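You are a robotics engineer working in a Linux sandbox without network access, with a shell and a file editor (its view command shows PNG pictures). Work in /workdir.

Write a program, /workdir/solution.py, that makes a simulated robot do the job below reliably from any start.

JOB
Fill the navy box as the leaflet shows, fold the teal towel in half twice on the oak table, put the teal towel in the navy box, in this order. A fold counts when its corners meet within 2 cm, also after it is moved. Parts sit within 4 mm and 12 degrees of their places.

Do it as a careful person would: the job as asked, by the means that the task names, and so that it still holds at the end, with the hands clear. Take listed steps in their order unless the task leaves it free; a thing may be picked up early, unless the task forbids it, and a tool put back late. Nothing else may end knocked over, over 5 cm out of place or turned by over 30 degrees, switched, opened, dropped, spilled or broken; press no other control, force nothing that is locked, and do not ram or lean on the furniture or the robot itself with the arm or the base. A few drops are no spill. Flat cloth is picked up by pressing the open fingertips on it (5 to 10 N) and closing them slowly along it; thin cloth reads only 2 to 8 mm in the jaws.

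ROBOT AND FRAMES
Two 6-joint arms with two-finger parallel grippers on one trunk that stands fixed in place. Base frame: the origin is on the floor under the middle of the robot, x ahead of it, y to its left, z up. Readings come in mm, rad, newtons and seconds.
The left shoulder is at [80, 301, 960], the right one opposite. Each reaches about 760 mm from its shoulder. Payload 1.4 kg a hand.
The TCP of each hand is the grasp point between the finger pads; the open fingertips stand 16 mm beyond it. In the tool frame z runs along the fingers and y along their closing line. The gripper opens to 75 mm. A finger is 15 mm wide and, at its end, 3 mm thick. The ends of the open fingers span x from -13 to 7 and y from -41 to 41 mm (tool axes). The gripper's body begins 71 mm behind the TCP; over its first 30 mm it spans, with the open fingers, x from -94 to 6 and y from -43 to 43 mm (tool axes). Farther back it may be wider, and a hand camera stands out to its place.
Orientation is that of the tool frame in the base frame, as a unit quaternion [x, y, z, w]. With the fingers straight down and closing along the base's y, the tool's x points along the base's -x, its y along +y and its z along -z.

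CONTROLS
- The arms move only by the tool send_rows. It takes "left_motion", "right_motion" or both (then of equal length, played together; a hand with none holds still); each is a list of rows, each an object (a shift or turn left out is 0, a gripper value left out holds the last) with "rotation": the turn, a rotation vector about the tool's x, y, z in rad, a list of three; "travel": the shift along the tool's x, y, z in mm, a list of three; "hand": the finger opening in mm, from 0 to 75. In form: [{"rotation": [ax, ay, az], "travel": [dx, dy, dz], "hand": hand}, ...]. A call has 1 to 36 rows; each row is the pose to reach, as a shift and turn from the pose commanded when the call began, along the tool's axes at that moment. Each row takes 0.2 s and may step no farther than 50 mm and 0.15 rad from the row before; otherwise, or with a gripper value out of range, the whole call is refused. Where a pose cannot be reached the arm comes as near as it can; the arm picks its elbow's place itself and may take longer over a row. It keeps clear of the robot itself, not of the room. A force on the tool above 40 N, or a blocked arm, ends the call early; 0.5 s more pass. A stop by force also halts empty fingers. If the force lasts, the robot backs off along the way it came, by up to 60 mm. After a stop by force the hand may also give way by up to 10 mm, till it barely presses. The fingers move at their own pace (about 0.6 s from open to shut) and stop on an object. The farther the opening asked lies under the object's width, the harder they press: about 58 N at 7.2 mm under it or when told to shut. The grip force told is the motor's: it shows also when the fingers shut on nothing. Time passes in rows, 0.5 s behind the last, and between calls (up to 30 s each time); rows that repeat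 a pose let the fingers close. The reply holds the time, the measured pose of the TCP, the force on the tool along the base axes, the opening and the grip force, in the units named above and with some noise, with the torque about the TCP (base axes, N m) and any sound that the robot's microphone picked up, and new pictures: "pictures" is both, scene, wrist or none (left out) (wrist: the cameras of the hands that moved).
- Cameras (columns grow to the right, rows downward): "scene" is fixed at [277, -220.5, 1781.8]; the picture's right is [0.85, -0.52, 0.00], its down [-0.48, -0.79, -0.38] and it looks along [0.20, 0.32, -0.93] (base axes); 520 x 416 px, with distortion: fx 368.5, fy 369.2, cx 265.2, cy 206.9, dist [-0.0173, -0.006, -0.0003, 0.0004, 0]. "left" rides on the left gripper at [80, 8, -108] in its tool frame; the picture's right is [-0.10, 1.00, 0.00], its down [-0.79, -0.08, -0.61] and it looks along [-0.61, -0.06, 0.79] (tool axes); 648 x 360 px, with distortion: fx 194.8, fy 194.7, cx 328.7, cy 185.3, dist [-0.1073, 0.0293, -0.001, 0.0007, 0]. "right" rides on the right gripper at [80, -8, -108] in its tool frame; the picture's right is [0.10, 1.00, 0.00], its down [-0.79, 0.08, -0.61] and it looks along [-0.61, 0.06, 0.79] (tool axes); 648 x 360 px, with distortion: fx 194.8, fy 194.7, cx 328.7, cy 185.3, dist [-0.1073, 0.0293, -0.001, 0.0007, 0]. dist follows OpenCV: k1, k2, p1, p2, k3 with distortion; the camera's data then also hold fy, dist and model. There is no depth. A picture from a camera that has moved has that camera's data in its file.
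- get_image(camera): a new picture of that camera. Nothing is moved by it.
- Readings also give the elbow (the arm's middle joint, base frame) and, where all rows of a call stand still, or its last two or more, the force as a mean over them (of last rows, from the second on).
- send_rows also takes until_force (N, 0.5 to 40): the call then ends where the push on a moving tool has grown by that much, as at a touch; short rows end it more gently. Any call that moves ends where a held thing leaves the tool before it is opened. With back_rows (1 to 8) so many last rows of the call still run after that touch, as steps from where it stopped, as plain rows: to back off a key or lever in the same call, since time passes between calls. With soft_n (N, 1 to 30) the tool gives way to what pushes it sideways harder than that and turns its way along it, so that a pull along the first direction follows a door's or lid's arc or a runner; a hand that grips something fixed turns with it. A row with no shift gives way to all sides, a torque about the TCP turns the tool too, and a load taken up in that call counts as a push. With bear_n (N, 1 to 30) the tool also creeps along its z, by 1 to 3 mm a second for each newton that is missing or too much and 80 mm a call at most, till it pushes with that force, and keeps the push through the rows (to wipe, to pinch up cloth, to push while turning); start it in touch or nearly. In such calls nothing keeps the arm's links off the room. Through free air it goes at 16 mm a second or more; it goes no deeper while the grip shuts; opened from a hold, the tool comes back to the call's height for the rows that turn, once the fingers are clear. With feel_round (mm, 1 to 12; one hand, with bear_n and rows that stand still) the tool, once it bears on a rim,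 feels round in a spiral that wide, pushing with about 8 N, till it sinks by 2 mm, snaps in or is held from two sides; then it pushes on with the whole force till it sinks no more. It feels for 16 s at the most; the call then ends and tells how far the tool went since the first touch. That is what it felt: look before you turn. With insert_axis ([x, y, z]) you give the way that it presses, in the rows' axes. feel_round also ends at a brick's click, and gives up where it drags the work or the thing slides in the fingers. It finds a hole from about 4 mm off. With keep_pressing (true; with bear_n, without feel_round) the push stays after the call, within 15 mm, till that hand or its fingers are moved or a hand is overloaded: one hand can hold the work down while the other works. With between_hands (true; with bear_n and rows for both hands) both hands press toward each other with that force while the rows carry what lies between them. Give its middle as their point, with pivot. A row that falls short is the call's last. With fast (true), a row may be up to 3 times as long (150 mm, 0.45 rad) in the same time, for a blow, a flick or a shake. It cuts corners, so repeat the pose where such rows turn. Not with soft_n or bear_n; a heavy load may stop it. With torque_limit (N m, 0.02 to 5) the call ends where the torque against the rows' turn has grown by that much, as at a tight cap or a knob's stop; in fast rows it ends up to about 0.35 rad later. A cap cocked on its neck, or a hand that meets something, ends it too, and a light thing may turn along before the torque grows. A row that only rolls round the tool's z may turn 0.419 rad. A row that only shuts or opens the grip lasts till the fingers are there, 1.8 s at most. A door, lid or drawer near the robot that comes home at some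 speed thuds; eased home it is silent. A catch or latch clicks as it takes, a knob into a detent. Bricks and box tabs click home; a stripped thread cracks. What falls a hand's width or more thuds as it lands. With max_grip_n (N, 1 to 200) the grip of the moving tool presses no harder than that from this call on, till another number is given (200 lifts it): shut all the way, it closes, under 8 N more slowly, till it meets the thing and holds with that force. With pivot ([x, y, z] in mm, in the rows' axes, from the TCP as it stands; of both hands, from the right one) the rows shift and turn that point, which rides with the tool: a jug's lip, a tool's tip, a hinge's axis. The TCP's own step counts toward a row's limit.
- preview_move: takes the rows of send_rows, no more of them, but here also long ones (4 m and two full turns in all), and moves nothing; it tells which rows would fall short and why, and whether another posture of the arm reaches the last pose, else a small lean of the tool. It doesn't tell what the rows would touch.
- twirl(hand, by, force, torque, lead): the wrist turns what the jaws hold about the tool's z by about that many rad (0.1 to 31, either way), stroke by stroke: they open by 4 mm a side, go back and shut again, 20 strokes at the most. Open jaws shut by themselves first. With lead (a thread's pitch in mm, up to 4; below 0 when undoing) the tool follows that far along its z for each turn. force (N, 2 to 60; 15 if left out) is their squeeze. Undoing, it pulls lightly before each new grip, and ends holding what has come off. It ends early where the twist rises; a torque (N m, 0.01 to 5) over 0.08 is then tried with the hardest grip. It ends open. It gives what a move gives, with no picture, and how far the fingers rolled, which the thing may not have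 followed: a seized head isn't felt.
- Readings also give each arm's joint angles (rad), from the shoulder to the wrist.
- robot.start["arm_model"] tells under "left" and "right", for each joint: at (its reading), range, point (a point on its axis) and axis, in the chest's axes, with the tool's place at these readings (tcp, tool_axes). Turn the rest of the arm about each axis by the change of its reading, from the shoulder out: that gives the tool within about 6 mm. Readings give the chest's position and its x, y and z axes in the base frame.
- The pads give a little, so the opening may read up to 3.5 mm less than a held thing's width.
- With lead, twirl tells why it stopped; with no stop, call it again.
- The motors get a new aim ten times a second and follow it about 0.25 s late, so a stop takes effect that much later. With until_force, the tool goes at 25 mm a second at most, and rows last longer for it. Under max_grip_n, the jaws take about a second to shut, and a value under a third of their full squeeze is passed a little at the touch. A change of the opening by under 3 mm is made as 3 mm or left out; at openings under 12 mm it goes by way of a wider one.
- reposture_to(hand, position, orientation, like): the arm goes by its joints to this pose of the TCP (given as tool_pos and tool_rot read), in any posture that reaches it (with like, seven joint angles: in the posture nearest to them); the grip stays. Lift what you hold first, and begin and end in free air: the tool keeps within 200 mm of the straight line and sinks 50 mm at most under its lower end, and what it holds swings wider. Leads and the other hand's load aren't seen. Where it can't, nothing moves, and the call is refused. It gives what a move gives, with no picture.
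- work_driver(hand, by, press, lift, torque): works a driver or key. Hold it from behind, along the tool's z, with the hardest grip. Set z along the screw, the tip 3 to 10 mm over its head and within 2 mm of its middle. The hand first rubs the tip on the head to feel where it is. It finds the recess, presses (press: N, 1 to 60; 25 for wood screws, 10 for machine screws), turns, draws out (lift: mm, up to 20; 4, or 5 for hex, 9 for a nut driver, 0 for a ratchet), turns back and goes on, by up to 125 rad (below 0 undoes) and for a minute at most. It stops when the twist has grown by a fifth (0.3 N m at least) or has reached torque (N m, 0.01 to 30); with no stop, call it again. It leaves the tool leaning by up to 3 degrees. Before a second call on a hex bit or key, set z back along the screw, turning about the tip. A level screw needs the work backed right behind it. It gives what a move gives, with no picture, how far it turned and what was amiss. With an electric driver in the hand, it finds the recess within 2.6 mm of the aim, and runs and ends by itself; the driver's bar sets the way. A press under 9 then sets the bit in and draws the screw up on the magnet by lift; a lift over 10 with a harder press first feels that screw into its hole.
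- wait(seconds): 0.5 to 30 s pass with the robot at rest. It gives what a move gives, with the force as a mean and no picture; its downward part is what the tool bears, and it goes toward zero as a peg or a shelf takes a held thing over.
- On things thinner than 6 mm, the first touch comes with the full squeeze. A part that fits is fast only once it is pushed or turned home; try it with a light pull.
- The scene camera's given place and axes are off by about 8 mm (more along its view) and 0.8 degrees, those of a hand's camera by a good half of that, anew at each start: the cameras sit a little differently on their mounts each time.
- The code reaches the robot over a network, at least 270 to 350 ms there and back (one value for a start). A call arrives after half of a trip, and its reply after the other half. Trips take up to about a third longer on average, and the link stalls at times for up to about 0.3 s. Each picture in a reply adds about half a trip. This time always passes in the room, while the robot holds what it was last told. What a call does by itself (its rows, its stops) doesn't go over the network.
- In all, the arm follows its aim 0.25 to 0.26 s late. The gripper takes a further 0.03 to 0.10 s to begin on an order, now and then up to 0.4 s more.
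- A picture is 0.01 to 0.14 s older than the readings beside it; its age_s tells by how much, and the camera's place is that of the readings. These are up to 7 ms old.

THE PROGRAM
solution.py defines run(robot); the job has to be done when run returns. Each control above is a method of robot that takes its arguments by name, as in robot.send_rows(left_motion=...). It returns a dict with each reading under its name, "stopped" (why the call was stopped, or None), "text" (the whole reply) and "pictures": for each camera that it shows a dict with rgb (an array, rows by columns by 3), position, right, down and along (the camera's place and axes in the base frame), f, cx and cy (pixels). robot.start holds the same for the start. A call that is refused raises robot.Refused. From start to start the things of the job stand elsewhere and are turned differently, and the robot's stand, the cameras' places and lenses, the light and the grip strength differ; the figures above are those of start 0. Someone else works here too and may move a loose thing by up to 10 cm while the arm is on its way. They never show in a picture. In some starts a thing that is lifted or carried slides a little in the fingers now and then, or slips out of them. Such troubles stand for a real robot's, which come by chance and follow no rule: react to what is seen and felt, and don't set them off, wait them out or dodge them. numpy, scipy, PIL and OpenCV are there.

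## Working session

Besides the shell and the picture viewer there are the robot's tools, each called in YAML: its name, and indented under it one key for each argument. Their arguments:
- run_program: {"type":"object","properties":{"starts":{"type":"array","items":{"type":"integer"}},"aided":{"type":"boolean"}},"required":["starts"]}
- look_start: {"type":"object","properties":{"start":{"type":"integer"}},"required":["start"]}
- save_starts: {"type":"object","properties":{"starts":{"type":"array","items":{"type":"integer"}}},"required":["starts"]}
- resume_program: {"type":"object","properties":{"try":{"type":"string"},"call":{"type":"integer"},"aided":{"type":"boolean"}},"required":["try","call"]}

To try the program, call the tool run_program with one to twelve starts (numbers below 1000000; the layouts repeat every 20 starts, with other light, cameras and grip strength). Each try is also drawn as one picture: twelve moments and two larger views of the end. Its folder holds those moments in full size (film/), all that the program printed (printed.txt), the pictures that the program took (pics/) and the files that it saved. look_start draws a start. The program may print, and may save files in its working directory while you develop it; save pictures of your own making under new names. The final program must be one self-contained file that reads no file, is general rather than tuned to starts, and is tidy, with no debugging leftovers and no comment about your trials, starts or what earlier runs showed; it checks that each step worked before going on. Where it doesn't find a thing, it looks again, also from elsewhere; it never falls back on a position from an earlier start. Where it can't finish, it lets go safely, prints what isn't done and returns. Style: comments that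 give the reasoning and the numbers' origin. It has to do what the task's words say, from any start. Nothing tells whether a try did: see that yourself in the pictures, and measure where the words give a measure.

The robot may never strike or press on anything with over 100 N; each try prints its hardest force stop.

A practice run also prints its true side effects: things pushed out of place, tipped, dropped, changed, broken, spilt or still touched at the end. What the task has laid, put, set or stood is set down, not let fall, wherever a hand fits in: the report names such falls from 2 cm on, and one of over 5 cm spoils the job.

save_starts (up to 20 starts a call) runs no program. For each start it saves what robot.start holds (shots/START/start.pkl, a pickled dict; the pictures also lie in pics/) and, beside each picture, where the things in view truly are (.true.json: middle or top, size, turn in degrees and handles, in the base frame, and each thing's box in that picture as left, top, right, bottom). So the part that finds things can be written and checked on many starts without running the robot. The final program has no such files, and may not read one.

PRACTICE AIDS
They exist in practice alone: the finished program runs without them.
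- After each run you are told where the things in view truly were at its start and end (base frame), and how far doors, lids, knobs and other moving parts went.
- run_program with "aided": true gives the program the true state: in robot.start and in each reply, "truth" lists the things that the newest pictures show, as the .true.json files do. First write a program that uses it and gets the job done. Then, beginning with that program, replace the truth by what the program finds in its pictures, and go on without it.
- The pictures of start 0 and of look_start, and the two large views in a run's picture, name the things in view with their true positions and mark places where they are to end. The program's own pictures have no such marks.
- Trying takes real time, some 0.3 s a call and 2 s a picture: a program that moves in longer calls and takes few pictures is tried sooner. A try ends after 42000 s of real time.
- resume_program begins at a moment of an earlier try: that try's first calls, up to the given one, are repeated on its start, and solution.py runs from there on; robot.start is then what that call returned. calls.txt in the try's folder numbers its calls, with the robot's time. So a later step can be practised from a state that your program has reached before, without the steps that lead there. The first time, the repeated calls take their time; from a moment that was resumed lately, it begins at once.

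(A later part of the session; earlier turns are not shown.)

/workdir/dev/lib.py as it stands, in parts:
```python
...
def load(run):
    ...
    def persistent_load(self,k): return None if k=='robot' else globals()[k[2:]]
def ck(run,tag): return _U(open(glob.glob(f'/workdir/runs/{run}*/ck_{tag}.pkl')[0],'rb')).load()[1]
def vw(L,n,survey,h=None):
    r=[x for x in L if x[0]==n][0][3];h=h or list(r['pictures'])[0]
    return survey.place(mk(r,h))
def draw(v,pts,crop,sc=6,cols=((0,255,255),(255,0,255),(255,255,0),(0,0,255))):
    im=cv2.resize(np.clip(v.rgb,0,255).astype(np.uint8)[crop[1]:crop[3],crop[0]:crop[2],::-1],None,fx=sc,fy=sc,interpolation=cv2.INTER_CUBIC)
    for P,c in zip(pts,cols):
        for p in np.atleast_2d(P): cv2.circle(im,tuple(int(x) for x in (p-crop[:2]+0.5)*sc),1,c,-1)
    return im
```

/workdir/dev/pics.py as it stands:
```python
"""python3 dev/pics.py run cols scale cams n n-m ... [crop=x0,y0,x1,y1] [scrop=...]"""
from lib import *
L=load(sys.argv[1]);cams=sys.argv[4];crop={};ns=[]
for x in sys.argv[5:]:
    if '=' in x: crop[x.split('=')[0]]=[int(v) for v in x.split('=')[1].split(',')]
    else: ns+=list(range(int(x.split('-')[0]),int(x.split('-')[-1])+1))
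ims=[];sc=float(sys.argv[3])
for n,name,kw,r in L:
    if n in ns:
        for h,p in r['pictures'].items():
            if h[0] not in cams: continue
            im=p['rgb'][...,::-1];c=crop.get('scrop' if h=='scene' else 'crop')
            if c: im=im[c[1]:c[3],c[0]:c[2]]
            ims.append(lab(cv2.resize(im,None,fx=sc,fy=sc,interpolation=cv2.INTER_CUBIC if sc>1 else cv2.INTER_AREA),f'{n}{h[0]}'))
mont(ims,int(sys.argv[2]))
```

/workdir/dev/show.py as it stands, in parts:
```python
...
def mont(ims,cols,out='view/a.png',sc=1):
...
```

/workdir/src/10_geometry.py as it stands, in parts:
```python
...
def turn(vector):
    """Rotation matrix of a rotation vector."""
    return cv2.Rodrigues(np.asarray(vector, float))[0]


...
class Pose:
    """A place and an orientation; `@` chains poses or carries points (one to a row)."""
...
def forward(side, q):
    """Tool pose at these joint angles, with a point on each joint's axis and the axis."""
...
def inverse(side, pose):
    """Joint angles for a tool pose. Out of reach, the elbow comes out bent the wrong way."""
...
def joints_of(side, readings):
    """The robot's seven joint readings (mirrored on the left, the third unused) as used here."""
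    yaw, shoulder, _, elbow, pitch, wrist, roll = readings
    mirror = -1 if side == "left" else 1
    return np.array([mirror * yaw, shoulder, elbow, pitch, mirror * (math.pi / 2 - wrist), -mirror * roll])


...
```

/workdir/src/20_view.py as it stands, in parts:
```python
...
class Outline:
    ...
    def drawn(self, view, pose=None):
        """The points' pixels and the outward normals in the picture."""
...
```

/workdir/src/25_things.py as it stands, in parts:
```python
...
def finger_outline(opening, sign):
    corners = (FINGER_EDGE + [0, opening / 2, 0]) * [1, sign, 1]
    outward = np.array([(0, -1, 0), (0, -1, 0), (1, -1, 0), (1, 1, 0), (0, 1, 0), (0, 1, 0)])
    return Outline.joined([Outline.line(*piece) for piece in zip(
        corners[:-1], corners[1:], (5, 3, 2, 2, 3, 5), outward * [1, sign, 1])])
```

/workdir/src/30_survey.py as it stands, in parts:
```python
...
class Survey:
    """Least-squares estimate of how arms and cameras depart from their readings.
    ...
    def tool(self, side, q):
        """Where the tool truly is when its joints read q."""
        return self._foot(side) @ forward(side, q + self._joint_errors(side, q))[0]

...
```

run_program:
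  starts: [1,7,13,17]
  aided: true

```text
start 1: the program ran to its end; ended at 129 s after 69 calls; force stops 3, the hardest at 204 N; side effects: none; picture: runs/027_start1/film.png
truly, at the start (base frame, mm): white gift ball middle [305.0, 432.0, 761.0], turned 110.0 degrees; yellow gift ball middle [629.0, 479.0, 761.0], turned 8.0 degrees; pink gift ball middle [480.0, 465.0, 773.0], turned -180.0 degrees; orange golf tee middle [369.0, 395.0, 781.0], turned -90.0 degrees; orange golf tee middle [404.0, 396.0, 781.0], turned -90.0 degrees; orange golf tee middle [440.0, 396.0, 781.0], turned -90.0 degrees; orange golf tee middle [476.0, 396.0, 781.0], turned -90.0 degrees; silver pitch repairer middle [524.0, 395.0, 782.0], turned -90.0 degrees; red ball marker middle [574.0, 395.0, 766.0], turned -90.0 degrees; teal towel middle [525.0, 139.0, 743.0], its own corners [[379.0, 335.0, 743.0], [383.0, -45.0, 743.0], [662.0, -53.0, 743.0], [658.0, 328.0, 745.0]], 100% lying open; oak table top [640.0, 100.0, 740.0], turned -90.0 degrees; navy box top [561.0, -235.0, 746.0], turned -90.0 degrees; navy box middle [500.0, -235.0, 757.0], turned -90.0 degrees; wooden stock block middle [475.0, 432.0, 751.0], turned -90.0 degrees
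truly, at the end (base frame, mm): white gift ball middle [305.0, 432.0, 761.0], turned 110.0 degrees; yellow gift ball middle [629.0, 479.0, 761.0], turned 8.0 degrees; pink gift ball middle [478.0, 440.0, 773.0], turned 156.0 degrees; orange golf tee middle [367.0, 372.0, 781.0], turned -89.0 degrees; orange golf tee middle [402.0, 372.0, 781.0], turned -90.0 degrees; orange golf tee middle [438.0, 369.0, 781.0], turned -90.0 degrees; orange golf tee middle [474.0, 372.0, 781.0], turned -90.0 degrees; silver pitch repairer middle [521.0, 370.0, 782.0], turned -90.0 degrees; red ball marker middle [572.0, 369.0, 766.0], turned -90.0 degrees; teal towel middle [525.0, 139.0, 743.0], its own corners [[379.0, 332.0, 743.0], [383.0, -45.0, 743.0], [662.0, -53.0, 743.0], [658.0, 328.0, 745.0]], 100% lying open; oak table top [640.0, 100.0, 740.0], turned -90.0 degrees; navy box top [561.0, -235.0, 746.0], turned -90.0 degrees; wooden stock block middle [473.0, 407.0, 751.0], turned -90.0 degrees; navy box middle [500.0, -235.0, 757.0], turned -90.0 degrees
~~^^^^^^
  File "solution.py", line 1752, in run
    balls.free_middle_cup();carrier.bring()
                            ~~~~~~~~~~~~~^^
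  File "solution.py", line 1678, in bring
    self.move_to(self.station(), 15)
    ~~~~~~~~~~~~^^^^^^^^^^^^^^^^^^^^
  File "solution.py", line 1672, in move_to
    raise Trouble("the block could not be carried")
<run_path>.Trouble: the block could not be carried

start 7: the program ran to its end; ended at 372 s after 172 calls; force stops 0; side effects: none; picture: runs/027_start7/film.png
truly, at the start (base frame, mm): white gift ball middle [679.0, 74.0, 761.0], turned -90.0 degrees; yellow gift ball middle [656.0, -32.0, 761.0], turned 56.0 degrees; pink gift ball middle [439.0, 84.0, 761.0], turned -15.0 degrees; orange golf tee middle [280.0, -72.0, 781.0], turned -88.0 degrees; orange golf tee middle [315.0, -70.0, 781.0], turned -88.0 degrees; orange golf tee middle [351.0, -68.0, 781.0], turned -88.0 degrees; orange golf tee middle [387.0, -67.0, 781.0], turned -88.0 degrees; silver pitch repairer middle [435.0, -65.0, 782.0], turned -88.0 degrees; red ball marker middle [485.0, -63.0, 766.0], turned -88.0 degrees; teal towel middle [435.0, -338.0, 743.0], its own corners [[302.0, -132.0, 743.0], [282.0, -512.0, 743.0], [559.0, -538.0, 743.0], [580.0, -158.0, 745.0]], 100% lying open; oak table top [590.0, -350.0, 740.0], turned -90.0 degrees; navy box top [511.0, -685.0, 746.0], turned -90.0 degrees; wooden stock block middle [384.0, -30.0, 751.0], turned -88.0 degrees
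truly, at the end (base frame, mm): white gift ball middle [377.0, -610.0, 777.0], turned 104.0 degrees; yellow gift ball middle [377.0, -685.0, 777.0], turned 58.0 degrees; pink gift ball middle [377.0, -760.0, 777.0], turned -103.0 degrees; orange golf tee middle [317.0, -582.0, 781.0], turned 178.0 degrees; orange golf tee middle [319.0, -612.0, 781.0], turned 178.0 degrees; orange golf tee middle [319.0, -643.0, 781.0], turned 177.0 degrees; orange golf tee middle [319.0, -674.0, 781.0], turned -180.0 degrees; silver pitch repairer middle [318.0, -718.0, 782.0], turned 90.0 degrees; red ball marker middle [317.0, -773.0, 766.0], turned 90.0 degrees; teal towel middle [435.0, -338.0, 743.0], its own corners [[302.0, -132.0, 743.0], [282.0, -512.0, 743.0], [559.0, -538.0, 743.0], [580.0, -158.0, 745.0]], 100% lying open; oak table top [590.0, -350.0, 740.0], turned -90.0 degrees; navy box top [511.0, -685.0, 746.0], turned -90.0 degrees; navy box middle [450.0, -685.0, 757.0], turned -90.0 degrees

start 13: the program ran to its end; ended at 474 s after 256 calls; force stops 1, the hardest at 40 N; side effects: giftset peg on the floor; picture: runs/027_start13/film.png
truly, at the start (base frame, mm): white gift ball middle [630.0, 428.0, 761.0], turned -135.0 degrees; yellow gift ball middle [341.0, 489.0, 761.0], turned 105.0 degrees; pink gift ball middle [379.0, 405.0, 773.0], turned -93.0 degrees; orange golf tee middle [344.0, 337.0, 781.0], turned -93.0 degrees; orange golf tee middle [379.0, 336.0, 781.0], turned -93.0 degrees; orange golf tee middle [415.0, 334.0, 781.0], turned -93.0 degrees; orange golf tee middle [451.0, 332.0, 781.0], turned -93.0 degrees; silver pitch repairer middle [499.0, 329.0, 782.0], turned -93.0 degrees; red ball marker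 middle [549.0, 326.0, 766.0], turned -93.0 degrees; teal towel middle [563.0, 71.0, 743.0], its own corners [[404.0, 256.0, 743.0], [435.0, -123.0, 743.0], [713.0, -110.0, 743.0], [682.0, 269.0, 745.0]], 100% lying open; oak table top [640.0, 50.0, 740.0], turned -90.0 degrees; navy box top [561.0, -285.0, 746.0], turned -90.0 degrees; navy box middle [500.0, -285.0, 757.0], turned -90.0 degrees; wooden stock block middle [452.0, 369.0, 751.0], turned -93.0 degrees
truly, at the end (base frame, mm): white gift ball middle [427.0, -210.0, 777.0], turned 172.0 degrees; yellow gift ball middle [427.0, -285.0, 777.0], turned 87.0 degrees; pink gift ball middle [427.0, -360.0, 777.0], turned -126.0 degrees; orange golf tee middle [368.0, -183.0, 781.0], turned -135.0 degrees; orange golf tee middle [368.0, -214.0, 781.0], turned -165.0 degrees; orange golf tee middle [369.0, -277.0, 781.0], turned -141.0 degrees; silver pitch repairer middle [368.0, -317.0, 782.0], turned -90.0 degrees; red ball marker middle [368.0, -373.0, 766.0], turned 90.0 degrees; teal towel middle [563.0, 70.0, 743.0], its own corners [[404.0, 256.0, 743.0], [435.0, -123.0, 743.0], [713.0, -110.0, 743.0], [682.0, 269.0, 745.0]], 100% lying open; oak table top [640.0, 50.0, 740.0], turned -90.0 degrees; navy box top [561.0, -285.0, 746.0], turned -90.0 degrees; wooden stock block middle [455.0, 368.0, 751.0], turned -94.0 degrees; navy box middle [500.0, -285.0, 757.0], turned -90.0 degrees

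start 17: the program ran to its end; ended at 196 s after 100 calls; force stops 0; side effects: none; picture: runs/027_start17/film.png
truly, at the start (base frame, mm): white gift ball middle [365.0, 292.0, 761.0], turned -100.0 degrees; yellow gift ball middle [588.0, 487.0, 761.0], turned 61.0 degrees; pink gift ball middle [456.0, 528.0, 761.0], turned -142.0 degrees; orange golf tee middle [443.0, 314.0, 781.0], turned -85.0 degrees; orange golf tee middle [478.0, 318.0, 781.0], turned -85.0 degrees; orange golf tee middle [513.0, 321.0, 781.0], turned -85.0 degrees; orange golf tee middle [549.0, 324.0, 781.0], turned -85.0 degrees; silver pitch repairer middle [597.0, 327.0, 782.0], turned -85.0 degrees; red ball marker middle [647.0, 332.0, 766.0], turned -85.0 degrees; teal towel middle [576.0, 66.0, 743.0], its own corners [[437.0, 267.0, 743.0], [429.0, -113.0, 743.0], [706.0, -129.0, 743.0], [714.0, 251.0, 745.0]], 100% lying open; oak table top [690.0, 50.0, 740.0], turned -90.0 degrees; navy box top [611.0, -285.0, 746.0], turned -90.0 degrees; navy box middle [550.0, -285.0, 757.0], turned -90.0 degrees; wooden stock block middle [545.0, 360.0, 751.0], turned -85.0 degrees
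truly, at the end (base frame, mm): white gift ball middle [365.0, 292.0, 761.0], turned -100.0 degrees; yellow gift ball middle [436.0, 53.0, 777.0], turned 80.0 degrees; pink gift ball middle [477.0, -360.0, 777.0], turned 174.0 degrees; orange golf tee middle [383.0, -4.0, 785.0], turned -110.0 degrees; orange golf tee middle [417.0, -16.0, 785.0], turned -112.0 degrees; orange golf tee middle [451.0, -29.0, 786.0], turned -113.0 degrees; orange golf tee middle [484.0, -41.0, 786.0], turned -108.0 degrees; silver pitch repairer middle [525.0, -55.0, 787.0], turned -110.0 degrees; red ball marker middle [576.0, -72.0, 771.0], turned -111.0 degrees; teal towel middle [576.0, 66.0, 743.0], its own corners [[437.0, 267.0, 743.0], [429.0, -113.0, 743.0], [706.0, -129.0, 743.0], [714.0, 251.0, 745.0]], 100% lying open; oak table top [690.0, 50.0, 740.0], turned -90.0 degrees; navy box top [611.0, -285.0, 746.0], turned -90.0 degrees; wooden stock block middle [495.0, -4.0, 756.0], turned -110.0 degrees; navy box middle [550.0, -285.0, 757.0], turned -90.0 degrees; leaflet middle [883.0, 54.0, 873.0], turned -102.0 degrees
ed(32), 12)
    ~~~~~~~~^^^^^^^^^^^^^^^^^^^^^^
  File "solution.py", line 923, in move
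    return self.play(self.line(self.wanted, self.row(pose), speed), opening)
                                            ~~~~~~~~^^^^^^
  File "solution.py", line 879, in row
    raise Trouble(f"the {self.side} arm cannot reach {np.round(pose.p)}")
<run_path>.Trouble: the right arm cannot reach [442.  56. 821.]
```

```bash
cd /workdir && grep -v '^  ' runs/027_start1/out.txt | cut -c1-220 | head -32; python3 dev/pics.py 027_start1/ 4 0.5 lrs 1-27
```

```text
[2 4] Bench.search ({box:f,block:f,towel:f}) -> {box:P[ 500. -230.  740.]y0.0,block:P[470. 435. 740.]y0.0,towel:P[525. 140. 740.]y-2.0} 
[12 25] Survey.sight_fingers ((v,v,v,v,v)) -> 1 
[12 25] Bench.calibrate (right,box,[410.0, -230.0, 766.0]) -> None 
[23 53] Survey.sight_fingers ((v,v,v,v,v)) -> 3 
[23 53] Bench.calibrate (left,block,[470.0, 435.0, 762.0]) -> None 
[26 59] Bench.search ({towel:f,pink:f,yellow:f,white:f}) -> {towel:P[530. 140. 740.]y-2.0,pink:[484.6, 475.0, 762.4],yellow:[630.4, 483.2, 760.3],white:[306.7, 434.9, 760.4]} 
[26 59] {'box': 'P[ 502.3 -233.1  740. ]y-0.1', 'block': 'P[478.  433.8 740. ]y0.1'} {pink:[484.6, 475.0, 762.4],yellow:[630.4, 483.2, 760.3],white:[306.7, 434.9, 760.4]}
[26 59] checkpoint look
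[26 59] Carrier.needed () -> True T[475.0, 432.0, 751.0]t0z[740.0, 762.0] sag[0. 0. 0. 0. 0. 0.] z959
[26 59] Carrier.station () -> P[451.6  42.7 746. ]y-20.1 T[475.0, 432.0, 751.0]t0z[740.0, 762.0] sag[0. 0. 0. 0. 0. 0.] z959
[33 75]   ! stopped in row 1 (left hand): the force on the tool passed its limit at 204 N (the readings are from after the stop); the commanded pose is now the measured one []
[36 79] Carrier.carry (P[451.6  42.7 746. ]y-20.1) -> None T[472.0, 426.0, 751.0]t0z[740.0, 762.0] sag[0. 0. 0. 0. 0. 0.] z866
[38 82] Arm.anchor () -> None 
[44 92]   ! stopped in row 1 (left hand): the force on the tool passed its limit at 136 N (the readings are from after the stop); the commanded pose is now the measured one []
[47 95] Carrier.carry (P[451.6  42.7 746. ]y-20.1) -> None T[472.0, 419.0, 751.0]t0z[740.0, 762.0] sag[0. 0. 0. 0. 0. 0.] z863
[49 99] Arm.anchor () -> None 
[55 108]   ! stopped in row 1 (left hand): the force on the tool passed its limit at 110 N (the readings are from after the stop); the commanded pose is now the measured one []
[58 112] Carrier.carry (P[451.6  42.7 746. ]y-20.1) -> None T[473.0, 408.0, 751.0]t0z[740.0, 762.0] sag[0. 0. 0. 0. 0. 0.] z860
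[60 115] Arm.anchor () -> None 
[69 129] Carrier.carry (P[451.6  42.7 746. ]y-20.1) -> None T[473.0, 407.0, 751.0]t0z[740.0, 762.0] sag[0. 0. 0. 0. 0. 0.] z824
[69 129] Traceback (most recent call last):
<run_path>.Trouble: the block could not be carried

[69 129] real 141Traceback (most recent call last):
  File "/workdir/dev/pics.py", line 3, in <module>
    L=load(sys.argv[1]);cams=sys.argv[4];crop={};ns=[]
  File "/workdir/dev/lib.py", line 7, in load
    f=open(glob.glob(f'/workdir/runs/{run}*/log.pkl')[0],'rb');L=[]
           ~~~~~~~~~~~~~~~~~~~~~~~~~~~~~~~~~~~~~~~~~~^^^
IndexError: list index out of range
```

```bash
cd /workdir && sed -i "s#runs/{run}\*/log.pkl')\[0\]#runs/{run}*/log.pkl' if '_' not in run else f'/workdir/runs/{run}/log.pkl')[0]#; s#runs/{run}\*/ck_{tag}.pkl')#runs/{run}*/ck_{tag}.pkl' if '_' not in run else f'/workdir/runs/{run}/ck_{tag}.pkl')#" dev/lib.py; grep -v 'look_again\|in_hand' runs/027_start13/out.txt | cut -c1-170 | sed -n '2,60p' | grep -v "Balls\|calib"; echo; grep  'lastmiss\|sight\|Parts' runs/027_start7/out.txt | cut -c1-130 | grep -v insert; grep 'sight\|look_again\|station' runs/027_start17/out.txt | cut -c1-130
```

```text
[12 25] Survey.sight_fingers ((v,v,v,v,v)) -> 0 
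[23 52] Survey.sight_fingers ((v,v,v,v,v)) -> 3 
[26 58] Bench.search ({towel:f,pink:f,yellow:f,white:f}) -> {towel:P[565.  65. 740.]y4.0,pink:[386.4, 402.1, 760.3],yellow:[347.2, 484.8, 759.1],white:[635.4, 421.1, 759.
[26 58] {'box': 'P[ 502.1 -291.1  740. ]y-0.4', 'block': 'P[456.2 363.2 740. ]y-3.5'} {pink:[386.4, 402.1, 760.3],yellow:[347.2, 484.8, 759.1],white:[635.4, 421.1, 759.6]
[26 58] checkpoint look
[26 58] Carrier.needed () -> True T[452.0, 369.0, 751.0]t0z[740.0, 762.0] sag[0. 0. 0. 0. 0. 0.] z961
[26 58] Carrier.station () -> P[493.7   9.9 746. ]y-20.4 T[452.0, 369.0, 751.0]t0z[740.0, 762.0] sag[0. 0. 0. 0. 0. 0.] z961
[53 98] Carrier.carry (P[493.7   9.9 746. ]y-20.4) -> None T[495.0, 23.0, 756.0]t0z[745.0, 767.0] sag[0. 0. 0. 0. 0. 0.] z815
[53 98] checkpoint block
[137 255] checkpoint balls
[139 258]    head [5.4, 1.1, 0.0]
[145 268] Parts.take (tee 1) -> [[-1.1, 0.0, -0.5], [3.3, 0.0, 69.5]] w10.5
[148 275]    lastmiss None tip [5.1, 1.7, 69.5] depth 4.3 F [-0.2 -0.4  0.4]
[149 277] Parts.insert (tee 1,[[-1.1, 0.0, -0.5], [3.3, 0.0, 69.5]]) -> True w10.5
[153 283]    head [5.2, 1.7, 0.0]
[159 293] Parts.take (tee 2) -> [[-2.7, 0.0, -2.0], [0.5, 0.0, 68.0]] w10.8
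[162 301]    lastmiss None tip [-2.7, 3.0, 68.0] depth 2.4 F [0.5 0.4 4.9]
[164 306]    lastmiss [-2.8, -1.4, 0.0] tip [-2.0, 3.3, 66.1] depth 6.9 F [-0.5  0.1  0.3]
[165 308] Parts.insert (tee 2,[[-2.7, 0.0, -2.0], [0.5, 0.0, 68.0]]) -> True w10.8
[169 314]    head [5.2, 1.3, 0.0]
[175 324] Parts.take (tee 3) -> [[-1.8, 0.0, 0.7], [10.6, 0.0, 69.8]] w10.5
[178 332]    lastmiss None tip [8.7, 0.4, 70.0] depth 4.2 F [ 0.9 -0.7  7.8]
[181 338]    lastmiss [27.4, 5.9, 0.0] tip [6.2, 0.4, 60.1] depth 8.5 F [0.3 0.  0.5]
[182 340] Parts.insert (tee 3,[[-1.8, 0.0, 0.7], [10.6, 0.0, 69.8]]) -> True w10.5
[186 346]    head [5.1, 1.3, 0.0]
[192 356] Parts.take (tee 4) -> [[1.3, 0.0, -1.5], [21.4, 0.0, 65.7]] w10.8
[195 364]    lastmiss None tip [21.4, -0.8, 65.7] depth 5.5 F [-0.5  0.4  0.4]
[196 366] Parts.insert (tee 4,[[1.3, 0.0, -1.5], [21.4, 0.0, 65.7]]) -> True w10.8
[206 382] Parts.take (pitch repairer) -> [[-0.0, 0.0, -1.1], [29.7, 0.0, 64.5]] w3.1
[209 390]    lastmiss None tip [29.7, 0.0, 64.5] depth 4.1 F [-0.9 -0.2  0.7]
[210 392] Parts.insert (pitch repairer,[[-0.0, 0.0, -1.1], [29.7, 0.0, 64.5]]) -> True w3.1
[220 410] Parts.take (ball marker) -> [[1.8, 0.0, -0.3], [22.0, 0.0, 34.3]] w2.4
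[223 420]    lastmiss None tip [22.0, 0.0, 34.3] depth 0.7 F [-1.4 -0.5  5.1]
[225 424]    lastmiss [-1.2, 0.8, -0.0] tip [21.7, -0.0, 33.8] depth 6.0 F [ 0.7 -0.8 -1.2]
[226 426] Parts.insert (ball marker,[[1.8, 0.0, -0.3], [22.0, 0.0, 34.3]]) -> True w2.4
[228 429] checkpoint parts
[252 467]   ! stopped in row 4 (left hand): the force on the tool passed its limit at 40 N (the readings are from after the stop); the commanded pose is now the measured 
[255 470] Carrier.carry (P[456.3 362.9 740. ]y-3.5) -> None T[455.0, 368.0, 751.0]t0z[740.0, 762.0] sag[0. 0. 0. 0. 0. 0.] z810
[256 474] checkpoint filled
[256 474] real 520

[12 21] Survey.sight_fingers ((v,v,v,v,v)) -> 0 
[23 48] Survey.sight_fingers ((v,v,v,v,v)) -> 3 
[92 194] Parts.take (tee 1) -> [[-3.0, 0.0, -3.6], [-3.5, 0.0, 66.4]] w9.9
[95 203]    lastmiss None tip [-3.0, -0.0, 66.4] depth 6.9 F [ 0.   0.5 -0.7]
[106 222] Parts.take (tee 2) -> [[-0.4, 0.0, -2.1], [3.6, 0.0, 67.9]] w9.9
[109 231]    lastmiss None tip [3.8, -0.3, 67.9] depth 6.7 F [ 0.2 -0.8  1.1]
[120 250] Parts.take (tee 3) -> [[0.3, 0.0, -0.0], [3.2, 0.0, 70.0]] w10.1
[123 260]    lastmiss None tip [1.4, -1.7, 70.0] depth 6.0 F [0.4 0.  0.8]
[134 279] Parts.take (tee 4) -> [[-2.0, 0.0, -2.0], [0.8, 0.0, 68.0]] w9.9
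[137 289]    lastmiss None tip [-0.2, -1.2, 68.0] depth 5.9 F [ 0.7 -0.9  1.1]
[147 308] Parts.take (pitch repairer) -> [[-0.2, 0.0, -2.1], [7.3, 0.0, 69.5]] w3.2
[150 320]    lastmiss None tip [7.3, 0.0, 69.5] depth -4.0 F [ 0.7 -1.4  6.7]
[152 325]    lastmiss [1.1, 1.4, -0.0] tip [7.8, -0.0, 73.7] depth 6.0 F [ 0.9 -0.1  0.5]
[163 348] Parts.take (ball marker) -> [[-0.9, 0.0, -3.0], [11.7, 0.0, 34.9]] w2.6
[166 359]    lastmiss None tip [11.7, 0.0, 34.9] depth -6.0 F [0.2 1.  6.4]
[168 364]    lastmiss [1.6, 1.8, -0.0] tip [13.7, 0.0, 41.1] depth 6.3 F [-0.5  0.4  0.1]
[12 25] Survey.sight_fingers ((v,v,v,v,v)) -> 0 
[23 52] Survey.sight_fingers ((v,v,v,v,v)) -> 2 
[26 59] Carrier.station () -> P[505.   -9.6 746. ]y-20.1 T[545.0, 360.0, 751.0]t0z[740.0, 762.0] sag[0. 0. 0. 0. 0. 0.] z962
[55 107] Balls.look_again (left,pink) -> [460.3, 525.3, 761.1] T[456.0, 528.0, 761.0]t0z[740.0, 783.0]
[57 109] Balls.look_again (left,pink) -> [460.2, 526.2, 762.6] T[456.0, 528.0, 761.0]t0z[740.0, 783.0]
[67 127] Balls.look_again (left,pink) -> [440.8, 49.5, 780.4] T[437.0, 53.0, 777.0]t1z[756.0, 799.0]
[70 138] Balls.look_again (right,pink) -> [446.0, 53.5, 785.6] T[437.0, 53.0, 777.0]t1z[756.0, 799.0]
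[72 140] Balls.look_again (right,pink) -> [444.7, 58.2, 783.5] T[437.0, 53.0, 777.0]t1z[756.0, 799.0]
[82 157] Balls.look_again (right,pink) -> [483.6, -363.3, 779.1] T[477.0, -360.0, 777.0]t13z[750.0, 803.0]
[85 165] Balls.look_again (left,yellow) -> [594.9, 484.5, 761.0] T[588.0, 487.0, 761.0]t0z[740.0, 783.0]
[87 167] Balls.look_again (left,yellow) -> [595.8, 484.5, 762.3] T[588.0, 487.0, 761.0]t0z[740.0, 783.0]
[97 184] Balls.look_again (left,yellow) -> [439.8, 48.1, 780.2] T[436.0, 53.0, 777.0]t19z[747.0, 807.0]
[100 195] Balls.look_again (right,yellow) -> [444.4, 57.8, 781.0] T[436.0, 53.0, 777.0]t19z[747.0, 807.0]
```

```bash
cd /workdir && python3 dev/pics.py 027_start13 5 2 r 169 177 180 186 194 crop=260,70,400,250
```

```text
(no output)
```

View /workdir/view/a.png

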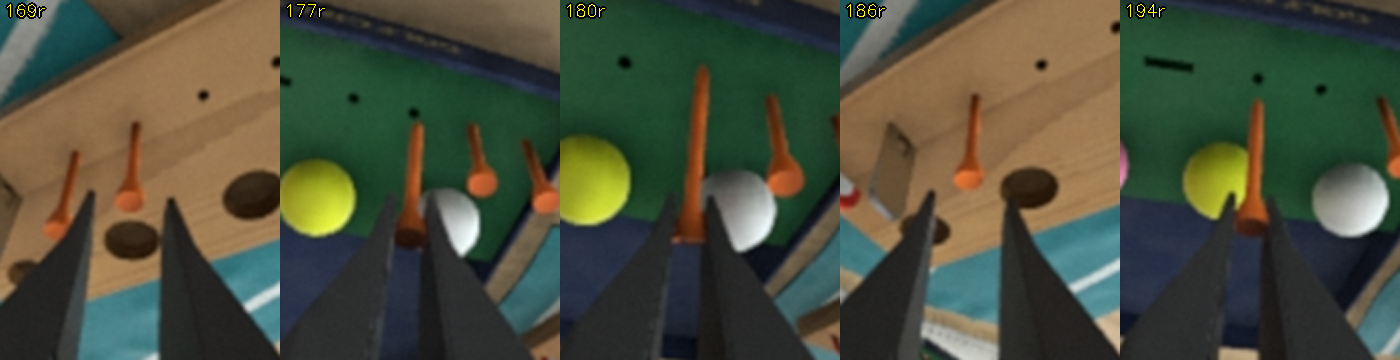

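```bash
cd /workdir && cat > dev/x.py <<'E'
from lib import *
L=load('027_start13');b,c=ck('027_start13','parts');S=b.survey
for n,name,kw,r in L:
    if 171<=n<=184 or 248<=n<=254:
        h='right' if n<200 else 'left'
        P=S.tool(h,joints_of(h,r[h+'_joint angles']))
        ts=[(t['centre'],t['tilt']) for t in r.get('truth',[]) if name=='get_image' and (('tee' in t['name'] and t['centre'][2]>787) or ('block' in t['name'] and n>200))]
        print(n,name[:4],len(kw.get(h+'_motion',[])),P.p.round(1),np.degrees(P.R[:2,2]).round(1),r[h+'_ft_force'],r[h+'_gripper_width'],r[h+'_finger_force'],ts,[l for l in r['text'].split('\n') if 'sound' in l or 'heard' in l])
E
python3 dev/x.py; grep "in_hand" runs/027_start13/out.txt | tail -3 | cut -c1-220
```

```text
171 send 1 [453.9  -6.1 813.1] [4.4 3.6] [1.2, 0.0, 0.0] 25.5 0.1 [] []
172 send 3 [455.5  -5.9 819.2] [4.9 4. ] [-2.4, -0.6, -0.4] 25.5 0.1 [] []
173 send 1 [456.2  -6.2 823.2] [5.  4.1] [-1.2, -1.2, -0.5] 10.5 34.6 [] []
174 send 6 [455.9  -7.6 838.3] [5.  4.1] [0.0, 0.9, 0.2] 10.5 34.6 [] []
175 send 3 [455.4  -6.2 856. ] [4.9 4.2] [-3.0, -3.4, -0.6] 10.5 34.6 [] []
176 send 16 [ 370.4 -248.6  850.2] [5.8 1.1] [0.9, 0.4, 0.0] 10.5 34.5 [] []
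177 get_ 0 [ 370.4 -248.6  850.2] [5.8 1.1] [0.9, 0.4, 0.0] 10.5 34.5 [([367.0, -244.0, 818.0], 6)] []
178 send 12 [ 364.7 -250.2  832.3] [8.1 1.3] [0.9, -0.7, 7.8] 10.5 35.0 [] []
179 send 5 [ 388.1 -245.7  825.4] [13.3  2.3] [1.2, 0.5, 5.4] 10.5 34.5 [] []
180 get_ 0 [ 388.1 -245.7  825.4] [13.3  2.3] [1.2, 0.5, 5.4] 10.5 34.5 [([376.0, -243.0, 798.0], 26)] []
181 send 16 [ 335.4 -255.8  817.9] [8.1 1.4] [0.3, 0.0, 0.5] 10.5 34.8 [] []
182 send 5 [ 335.6 -255.7  801.7] [8.  1.4] [-0.8, -0.4, 0.3] 10.5 34.6 [] []
183 send 1 [ 335.9 -255.9  800.9] [8.  1.2] [0.2, -0.1, 0.8] 25.5 0.0 [] []
184 send 4 [ 333.2 -256.4  831.7] [7.9 1.2] [0.5, 0.5, 0.2] 25.5 0.1 [] ['heard: thud']
248 send 7 [462.4 423.  789.6] [13.7  0. ] [-2.0, -1.0, -5.0] 24.8 52.0 [] []
249 send 1 [461.2 422.5 788.6] [13.1 -0.5] [-1.3, -1.1, -3.8] 24.8 51.7 [] []
250 get_ 0 [461.2 422.5 788.6] [13.1 -0.5] [-1.3, -1.1, -3.8] 24.8 51.7 [([459.0, 367.0, 774.0], 1)] []
251 send 4 [459.1 421.5 769.5] [12.6 -0.5] [-0.1, 0.8, -4.6] 24.8 51.9 [] []
252 send 5 [457.7 421.9 765.4] [12.2 -0.1] [-0.1, 0.3, -2.5] 24.8 52.8 [] []
253 send 1 [457.8 421.6 765.4] [12.3 -0.4] [0.0, -0.4, 1.1] 43.8 0.0 [] []
254 send 5 [457.4 421.7 809.8] [12.4 -0.4] [1.3, 0.1, -0.9] 43.8 0.0 [] []
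[245 456] Carrier.in_hand (P[  6.  -60.   22.9]y-177.8) -> P[  6.  -59.9  23. ]y-177.9 T[478.0, 125.0, 772.0]t0z[760.0, 784.0] sag[  1. -30. -13.  -0. -31.   6.] z787
[247 459] Carrier.in_hand (P[  6.  -59.9  23. ]y-177.9) -> P[  6.1 -60.   23. ]y-177.8 T[469.0, 245.0, 774.0]t1z[761.0, 786.0] sag[  1. -30. -13.  -0. -31.   6.] z788
[250 463] Carrier.in_hand (P[  6.1 -60.   23. ]y-177.8) -> P[  6.  -60.1  23.1]y-177.8 T[459.0, 367.0, 774.0]t1z[761.0, 788.0] sag[  1. -22. -19.  13. -31.   6.] z789
```

```bash
cd /workdir && cat >> dev/lib.py <<'E'
def aims(L,h):
    """per send_rows call of this arm: n, list of aim joints per row, reading joints"""
    aim=forward(h,joints_of(h,L[0][3][h+'_joint angles']))[0];out=[]
    for n,name,kw,r in L[1:]:
        q=joints_of(h,r[h+'_joint angles'])
        if name=='send_rows' and h+'_motion' in kw:
            ps=[aim@Pose(x['travel'],turn(x['rotation'])) for x in kw[h+'_motion']]
            out.append((n,[inverse(h,aim)]+[inverse(h,p) for p in ps],q,r));aim=ps[-1]
        if name=='reposture_to' and kw['hand']==h: aim=Pose(kw['position'],Rotation.from_quat(kw['orientation']).as_matrix())
        elif name=='send_rows' and r['stopped']: aim=forward(h,q)[0]
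    return out
E
cat > dev/x.py <<'E'
from lib import *
L=load('027_start13')
for n,A,q,r in aims(L,'right'):
    if 166<=n<=178 or 185<=n<=190: print(n,len(A)-1,'aim-read',((A[-1]-q)*1000).round(),'last move',((A[-1]-A[max(0,len(A)-3)])*1000).round(),'mm',(forward('right',A[-1])[0].p-forward('right',q)[0].p).round(1))
E
python3 dev/x.py
```

```text
166 1 aim-read [  3.   6.  10. -15.   2.   2.] last move [0. 0. 0. 0. 0. 0.] mm [-1.5  0.7 -4.3]
167 4 aim-read [ 1. -3. -9.  6. -2. -2.] last move [ -1. -29. -34.  70.  -2.  -2.] mm [2.  0.8 2.8]
168 10 aim-read [  2. -12.  25. -10.   3.   3.] last move [  24.  104. -117.   28.    3.    2.] mm [-2.5 -0.  -0.5]
170 5 aim-read [ -1.  -3.  26. -17.   4.   4.] last move [ -1.  18.  13. -33.   2.   2.] mm [-1.5 -1.4 -5. ]
171 1 aim-read [ -0. -13.  11.  -6.   3.   1.] last move [  5. -13.  16. -13.  -0.  -0.] mm [0.1 0.5 3.5]
172 3 aim-read [-3. -6. -3.  1.  3. -0.] last move [-2. -7. -9.  6.  1. -1.] mm [ 1.7 -0.1  3.4]
173 1 aim-read [ -1.  -4.   9. -11.   1.  -0.] last move [0. 0. 0. 0. 0. 0.] mm [ 1.   0.2 -0.6]
174 6 aim-read [ -0.   3. -24.  17.   2.  -2.] last move [ -0.   1. -24.  24.   0.  -0.] mm [0.8 1.  4.5]
175 3 aim-read [ -2.  14. -19.  13.   0.   0.] last move [ -0.  13. -75.  63.   0.   1.] mm [ 0.4 -1.3 -1.9]
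176 16 aim-read [-1.  8.  6. -4. -2.  2.] last move [   3.   42.   68. -110.   -0.   -0.] mm [-1.6 -1.1 -3.6]
178 12 aim-read [  3.  13.  13. -21.  -7.  -1.] last move [  0.   7.   6. -13.  -0.  -0.] mm [-1.3 -0.3 -6.5]
185 11 aim-read [ 0.  8.  3. -6.  0.  2.] last move [ 24.  70. -75.  -8.  -0.  -2.] mm [-0.2 -0.1 -4.8]
187 5 aim-read [-1. 10. -2. -3.  2.  3.] last move [ -1.  18.  13. -32.   1.   1.] mm [ 0.  -0.5 -4.4]
188 1 aim-read [  3.   9. -14.   4.   1.   1.] last move [  5.   4. -22.   8.  -0.   0.] mm [ 0.3  2.1 -0.8]
189 1 aim-read [ 1.  3. -2.  3. -2. -3.] last move [ -3.   0. -12.   6.  -4.  -4.] mm [-0.6 -0.1 -0.8]
190 1 aim-read [ 1.  7. -6.  7. -2. -1.] last move [0. 0. 0. 0. 0. 0.] mm [-1.  -0.4 -1.8]
```

```bash
cd /workdir && cat > dev/x.py <<'E'
from lib import *
for run in ('025_start3','027_start1','027_start7','027_start13','027_start17'):
  L=load(run)
  for h in('left','right'):
    D=[[[],[]] for _ in range(6)]
    for n,A,q,r in aims(L,h):
        if len(A)<3 or np.abs(r[h+'_ft_force']).max()>9 or 19<r[h+'_gripper_width']<30 and h=='left': continue
        A=np.array(A);d=np.diff(A,axis=0)
        for j in range(6):
            s=np.sign(d[-1,j]);k=len(d)
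            while k>0 and d[k-1,j]*s>=0: k-=1
            if abs(d[k:,j].sum())>0.03: D[j][int(abs(d[-1,j])>0.02)].append((s*(A[-1,j]-q[j])*1000,s))
    f=lambda x:'%3.0f/%2.0f/%2.0f'%tuple(np.percentile([a for a,s in x],[10,50,90])) if len(x)>2 else '    -    '
    print(run[4:].ljust(8),h[0],'slow',' '.join(f(D[j][0]) for j in range(4)),'| fast',' '.join(f(D[j][1]) for j in range(6)))
E
python3 dev/x.py
```

```text
start3   l slow  -0/ 1/ 4   4/ 7/12  -7/ 2/ 9  -8/ 4/10 | fast   1/ 6/12     -      -1/ 3/11  -3/ 2/ 5     -       2/ 4/ 6
start3   r slow   0/ 3/ 3   3/ 8/12  -0/ 6/ 9   0/ 5/24 | fast  -0/ 3/ 6   0/ 6/14  -3/ 4/16  -3/ 3/13     -       2/ 4/ 5
start1   l slow  -1/ 2/ 6   2/ 9/16  -3/10/20   4/ 9/23 | fast  -2/ 2/ 3   9/ 9/16   5/10/16   2/ 8/22     -       2/ 5/ 7
start1   r slow  -1/ 2/ 4   3/ 4/ 7   2/ 4/ 8   3/ 4/ 8 | fast   1/ 3/ 6   4/ 5/ 6   2/ 3/ 3     -         -       3/ 5/ 6
start7   l slow   1/ 2/ 4   1/ 5/12  -3/ 4/15   2/ 4/10 | fast   2/ 3/ 7     -      -4/ 4/18  -4/ 3/ 9     -       4/ 6/ 8
start7   r slow  -2/ 0/ 4   4/ 9/17  -8/ 3/11  -4/ 3/14 | fast   3/ 4/ 9  -3/ 7/12  -6/ 4/15  -6/ 4/11     -       3/ 8/12
start13  l slow  -2/ 1/ 3   5/ 8/13  -4/ 2/17  -3/ 2/10 | fast  -2/ 4/ 7   4/ 9/16 -11/-1/12  -4/ 1/10     -       2/ 3/ 8
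start13  r slow   0/ 3/ 5   2/ 9/14  -1/ 4/13  -2/ 6/17 | fast  -1/ 3/ 7   1/ 9/13  -1/ 5/19  -4/ 5/12     -       1/ 3/ 5
start17  l slow   2/ 3/ 4  -1/ 6/15 -11/ 6/13  -6/ 3/ 8 | fast  -1/ 3/ 7  -3/ 8/12 -17/ 2/12  -7/-2/ 9     -      -4/ 2/ 4
start17  r slow  -3/ 2/ 3  -1/ 5/19  -9/-3/ 3  -5/-4/ 7 | fast  -3/ 1/ 4   6/25/36  -4/ 6/29 -26/ 4/20     -       2/ 4/ 7
```

```bash
cd /workdir && cat > dev/x.py <<'E'
from lib import *
for run in ('027_start13','027_start17','027_start7'):
  L=load(run)
  for h in('right',):
    R=aims(L,h);o=[]
    for a,b in zip(R,R[1:]):
        if np.abs(b[1][-1]-b[1][0]).max()<1e-4: o.append(f"{b[0]}:{((a[1][-1]-a[2])[1:4]*1000).round().astype(int).tolist()}>{((b[1][-1]-b[2])[1:4]*1000).round().astype(int).tolist()}w{b[3][h+'_gripper_width']:.0f}".replace(' ',''))
    print(run,h,' '.join(o[:14]))
L=load('027_start13')
for n,A,q,r in aims(L,'right'):
    if n in(168,170,174): print(n,(np.diff(np.array(A),axis=0)[:,1:4].T*1000).round().astype(int).tolist(), r['clock'],r['right_ft_force'],r['right_ft_torque'])
E
python3 dev/x.py
```

```text
027_start13 right 73:[8,0,-1]>[0,7,-1]w42 78:[12,2,-7]>[5,3,-7]w58 102:[4,7,-10]>[4,5,-6]w42 107:[10,0,-3]>[4,2,-5]w58 130:[8,9,-6]>[0,11,-10]w42 135:[10,5,-7]>[11,-1,0]w58 143:[8,-20,14]>[3,-1,-2]w10 150:[4,6,-5]>[1,6,-5]w26 157:[-4,4,0]>[-1,2,-3]w11 166:[15,10,-20]>[6,10,-15]w26 173:[-6,-3,1]>[-4,9,-11]w10 183:[1,6,-3]>[-2,6,0]w26 190:[3,-2,3]>[7,-6,7]w11 197:[8,5,-9]>[9,0,-7]w26
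027_start17 right 75:[18,6,-18]>[29,-20,8]w42 80:[24,-5,4]>[26,-6,6]w58
027_start7 right 33:[7,-5,-1]>[5,-7,1]w42 39:[22,12,-27]>[23,12,-31]w58 48:[-12,23,-16]>[-8,14,-6]w41 54:[27,6,-41]>[31,6,-43]w58 77:[15,15,-25]>[18,10,-18]w41 82:[24,7,-23]>[24,11,-30]w57 90:[-5,3,2]>[-5,3,2]w10 97:[11,5,-7]>[6,5,-9]w26 104:[-6,1,0]>[-2,-5,5]w10 111:[10,4,-4]>[10,4,-4]w26 118:[-7,-1,0]>[-3,-2,2]w10 125:[5,8,-4]>[5,5,-3]w26 132:[-14,13,-9]>[-7,7,-6]w10 139:[16,-9,6]>[16,-13,7]w26
168 [[-35, 50, 75, 76, 79, 84, 93, 111, 70, 34], [-51, -57, -118, -124, -133, -146, -166, -205, -133, 16], [85, 8, 21, 26, 33, 41, 53, 74, 53, -25]] 313.5 [-3.7, -3.6, -0.4] [-0.01, -0.03, -0.02]
170 [[4, 9, 10, 12, 6], [8, 14, 12, 9, 4], [-13, -25, -23, -22, -11]] 315.8 [0.2, 0.4, 0.9] [-0.04, 0.02, -0.04]
174 [[-1, -2, -1, -1, 0, 1], [-6, -13, -14, -15, -16, -8], [7, 15, 15, 15, 16, 8]] 322.3 [0.0, 0.9, 0.2] [0.0, 0.0, -0.01]
```

```bash
cd /workdir
cat > dev/x.py <<'E'
from lib import *
ims=[]
for run in('027_start13','027_start7','027_start17'):
  L=load(run);S=Survey()
  for n in (4,6,12,15):
    v=vw(L,n,S);told=S.mount[v.name]
    pts=np.vstack([finger_outline(v.opening,s).drawn(v,told)[0] for s in(1,-1)])
    ims.append(draw(v,[pts],np.array([250,140,410,220]),2))
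mont(ims,4)
E
python3 dev/x.py
```

```text
(no output)
```

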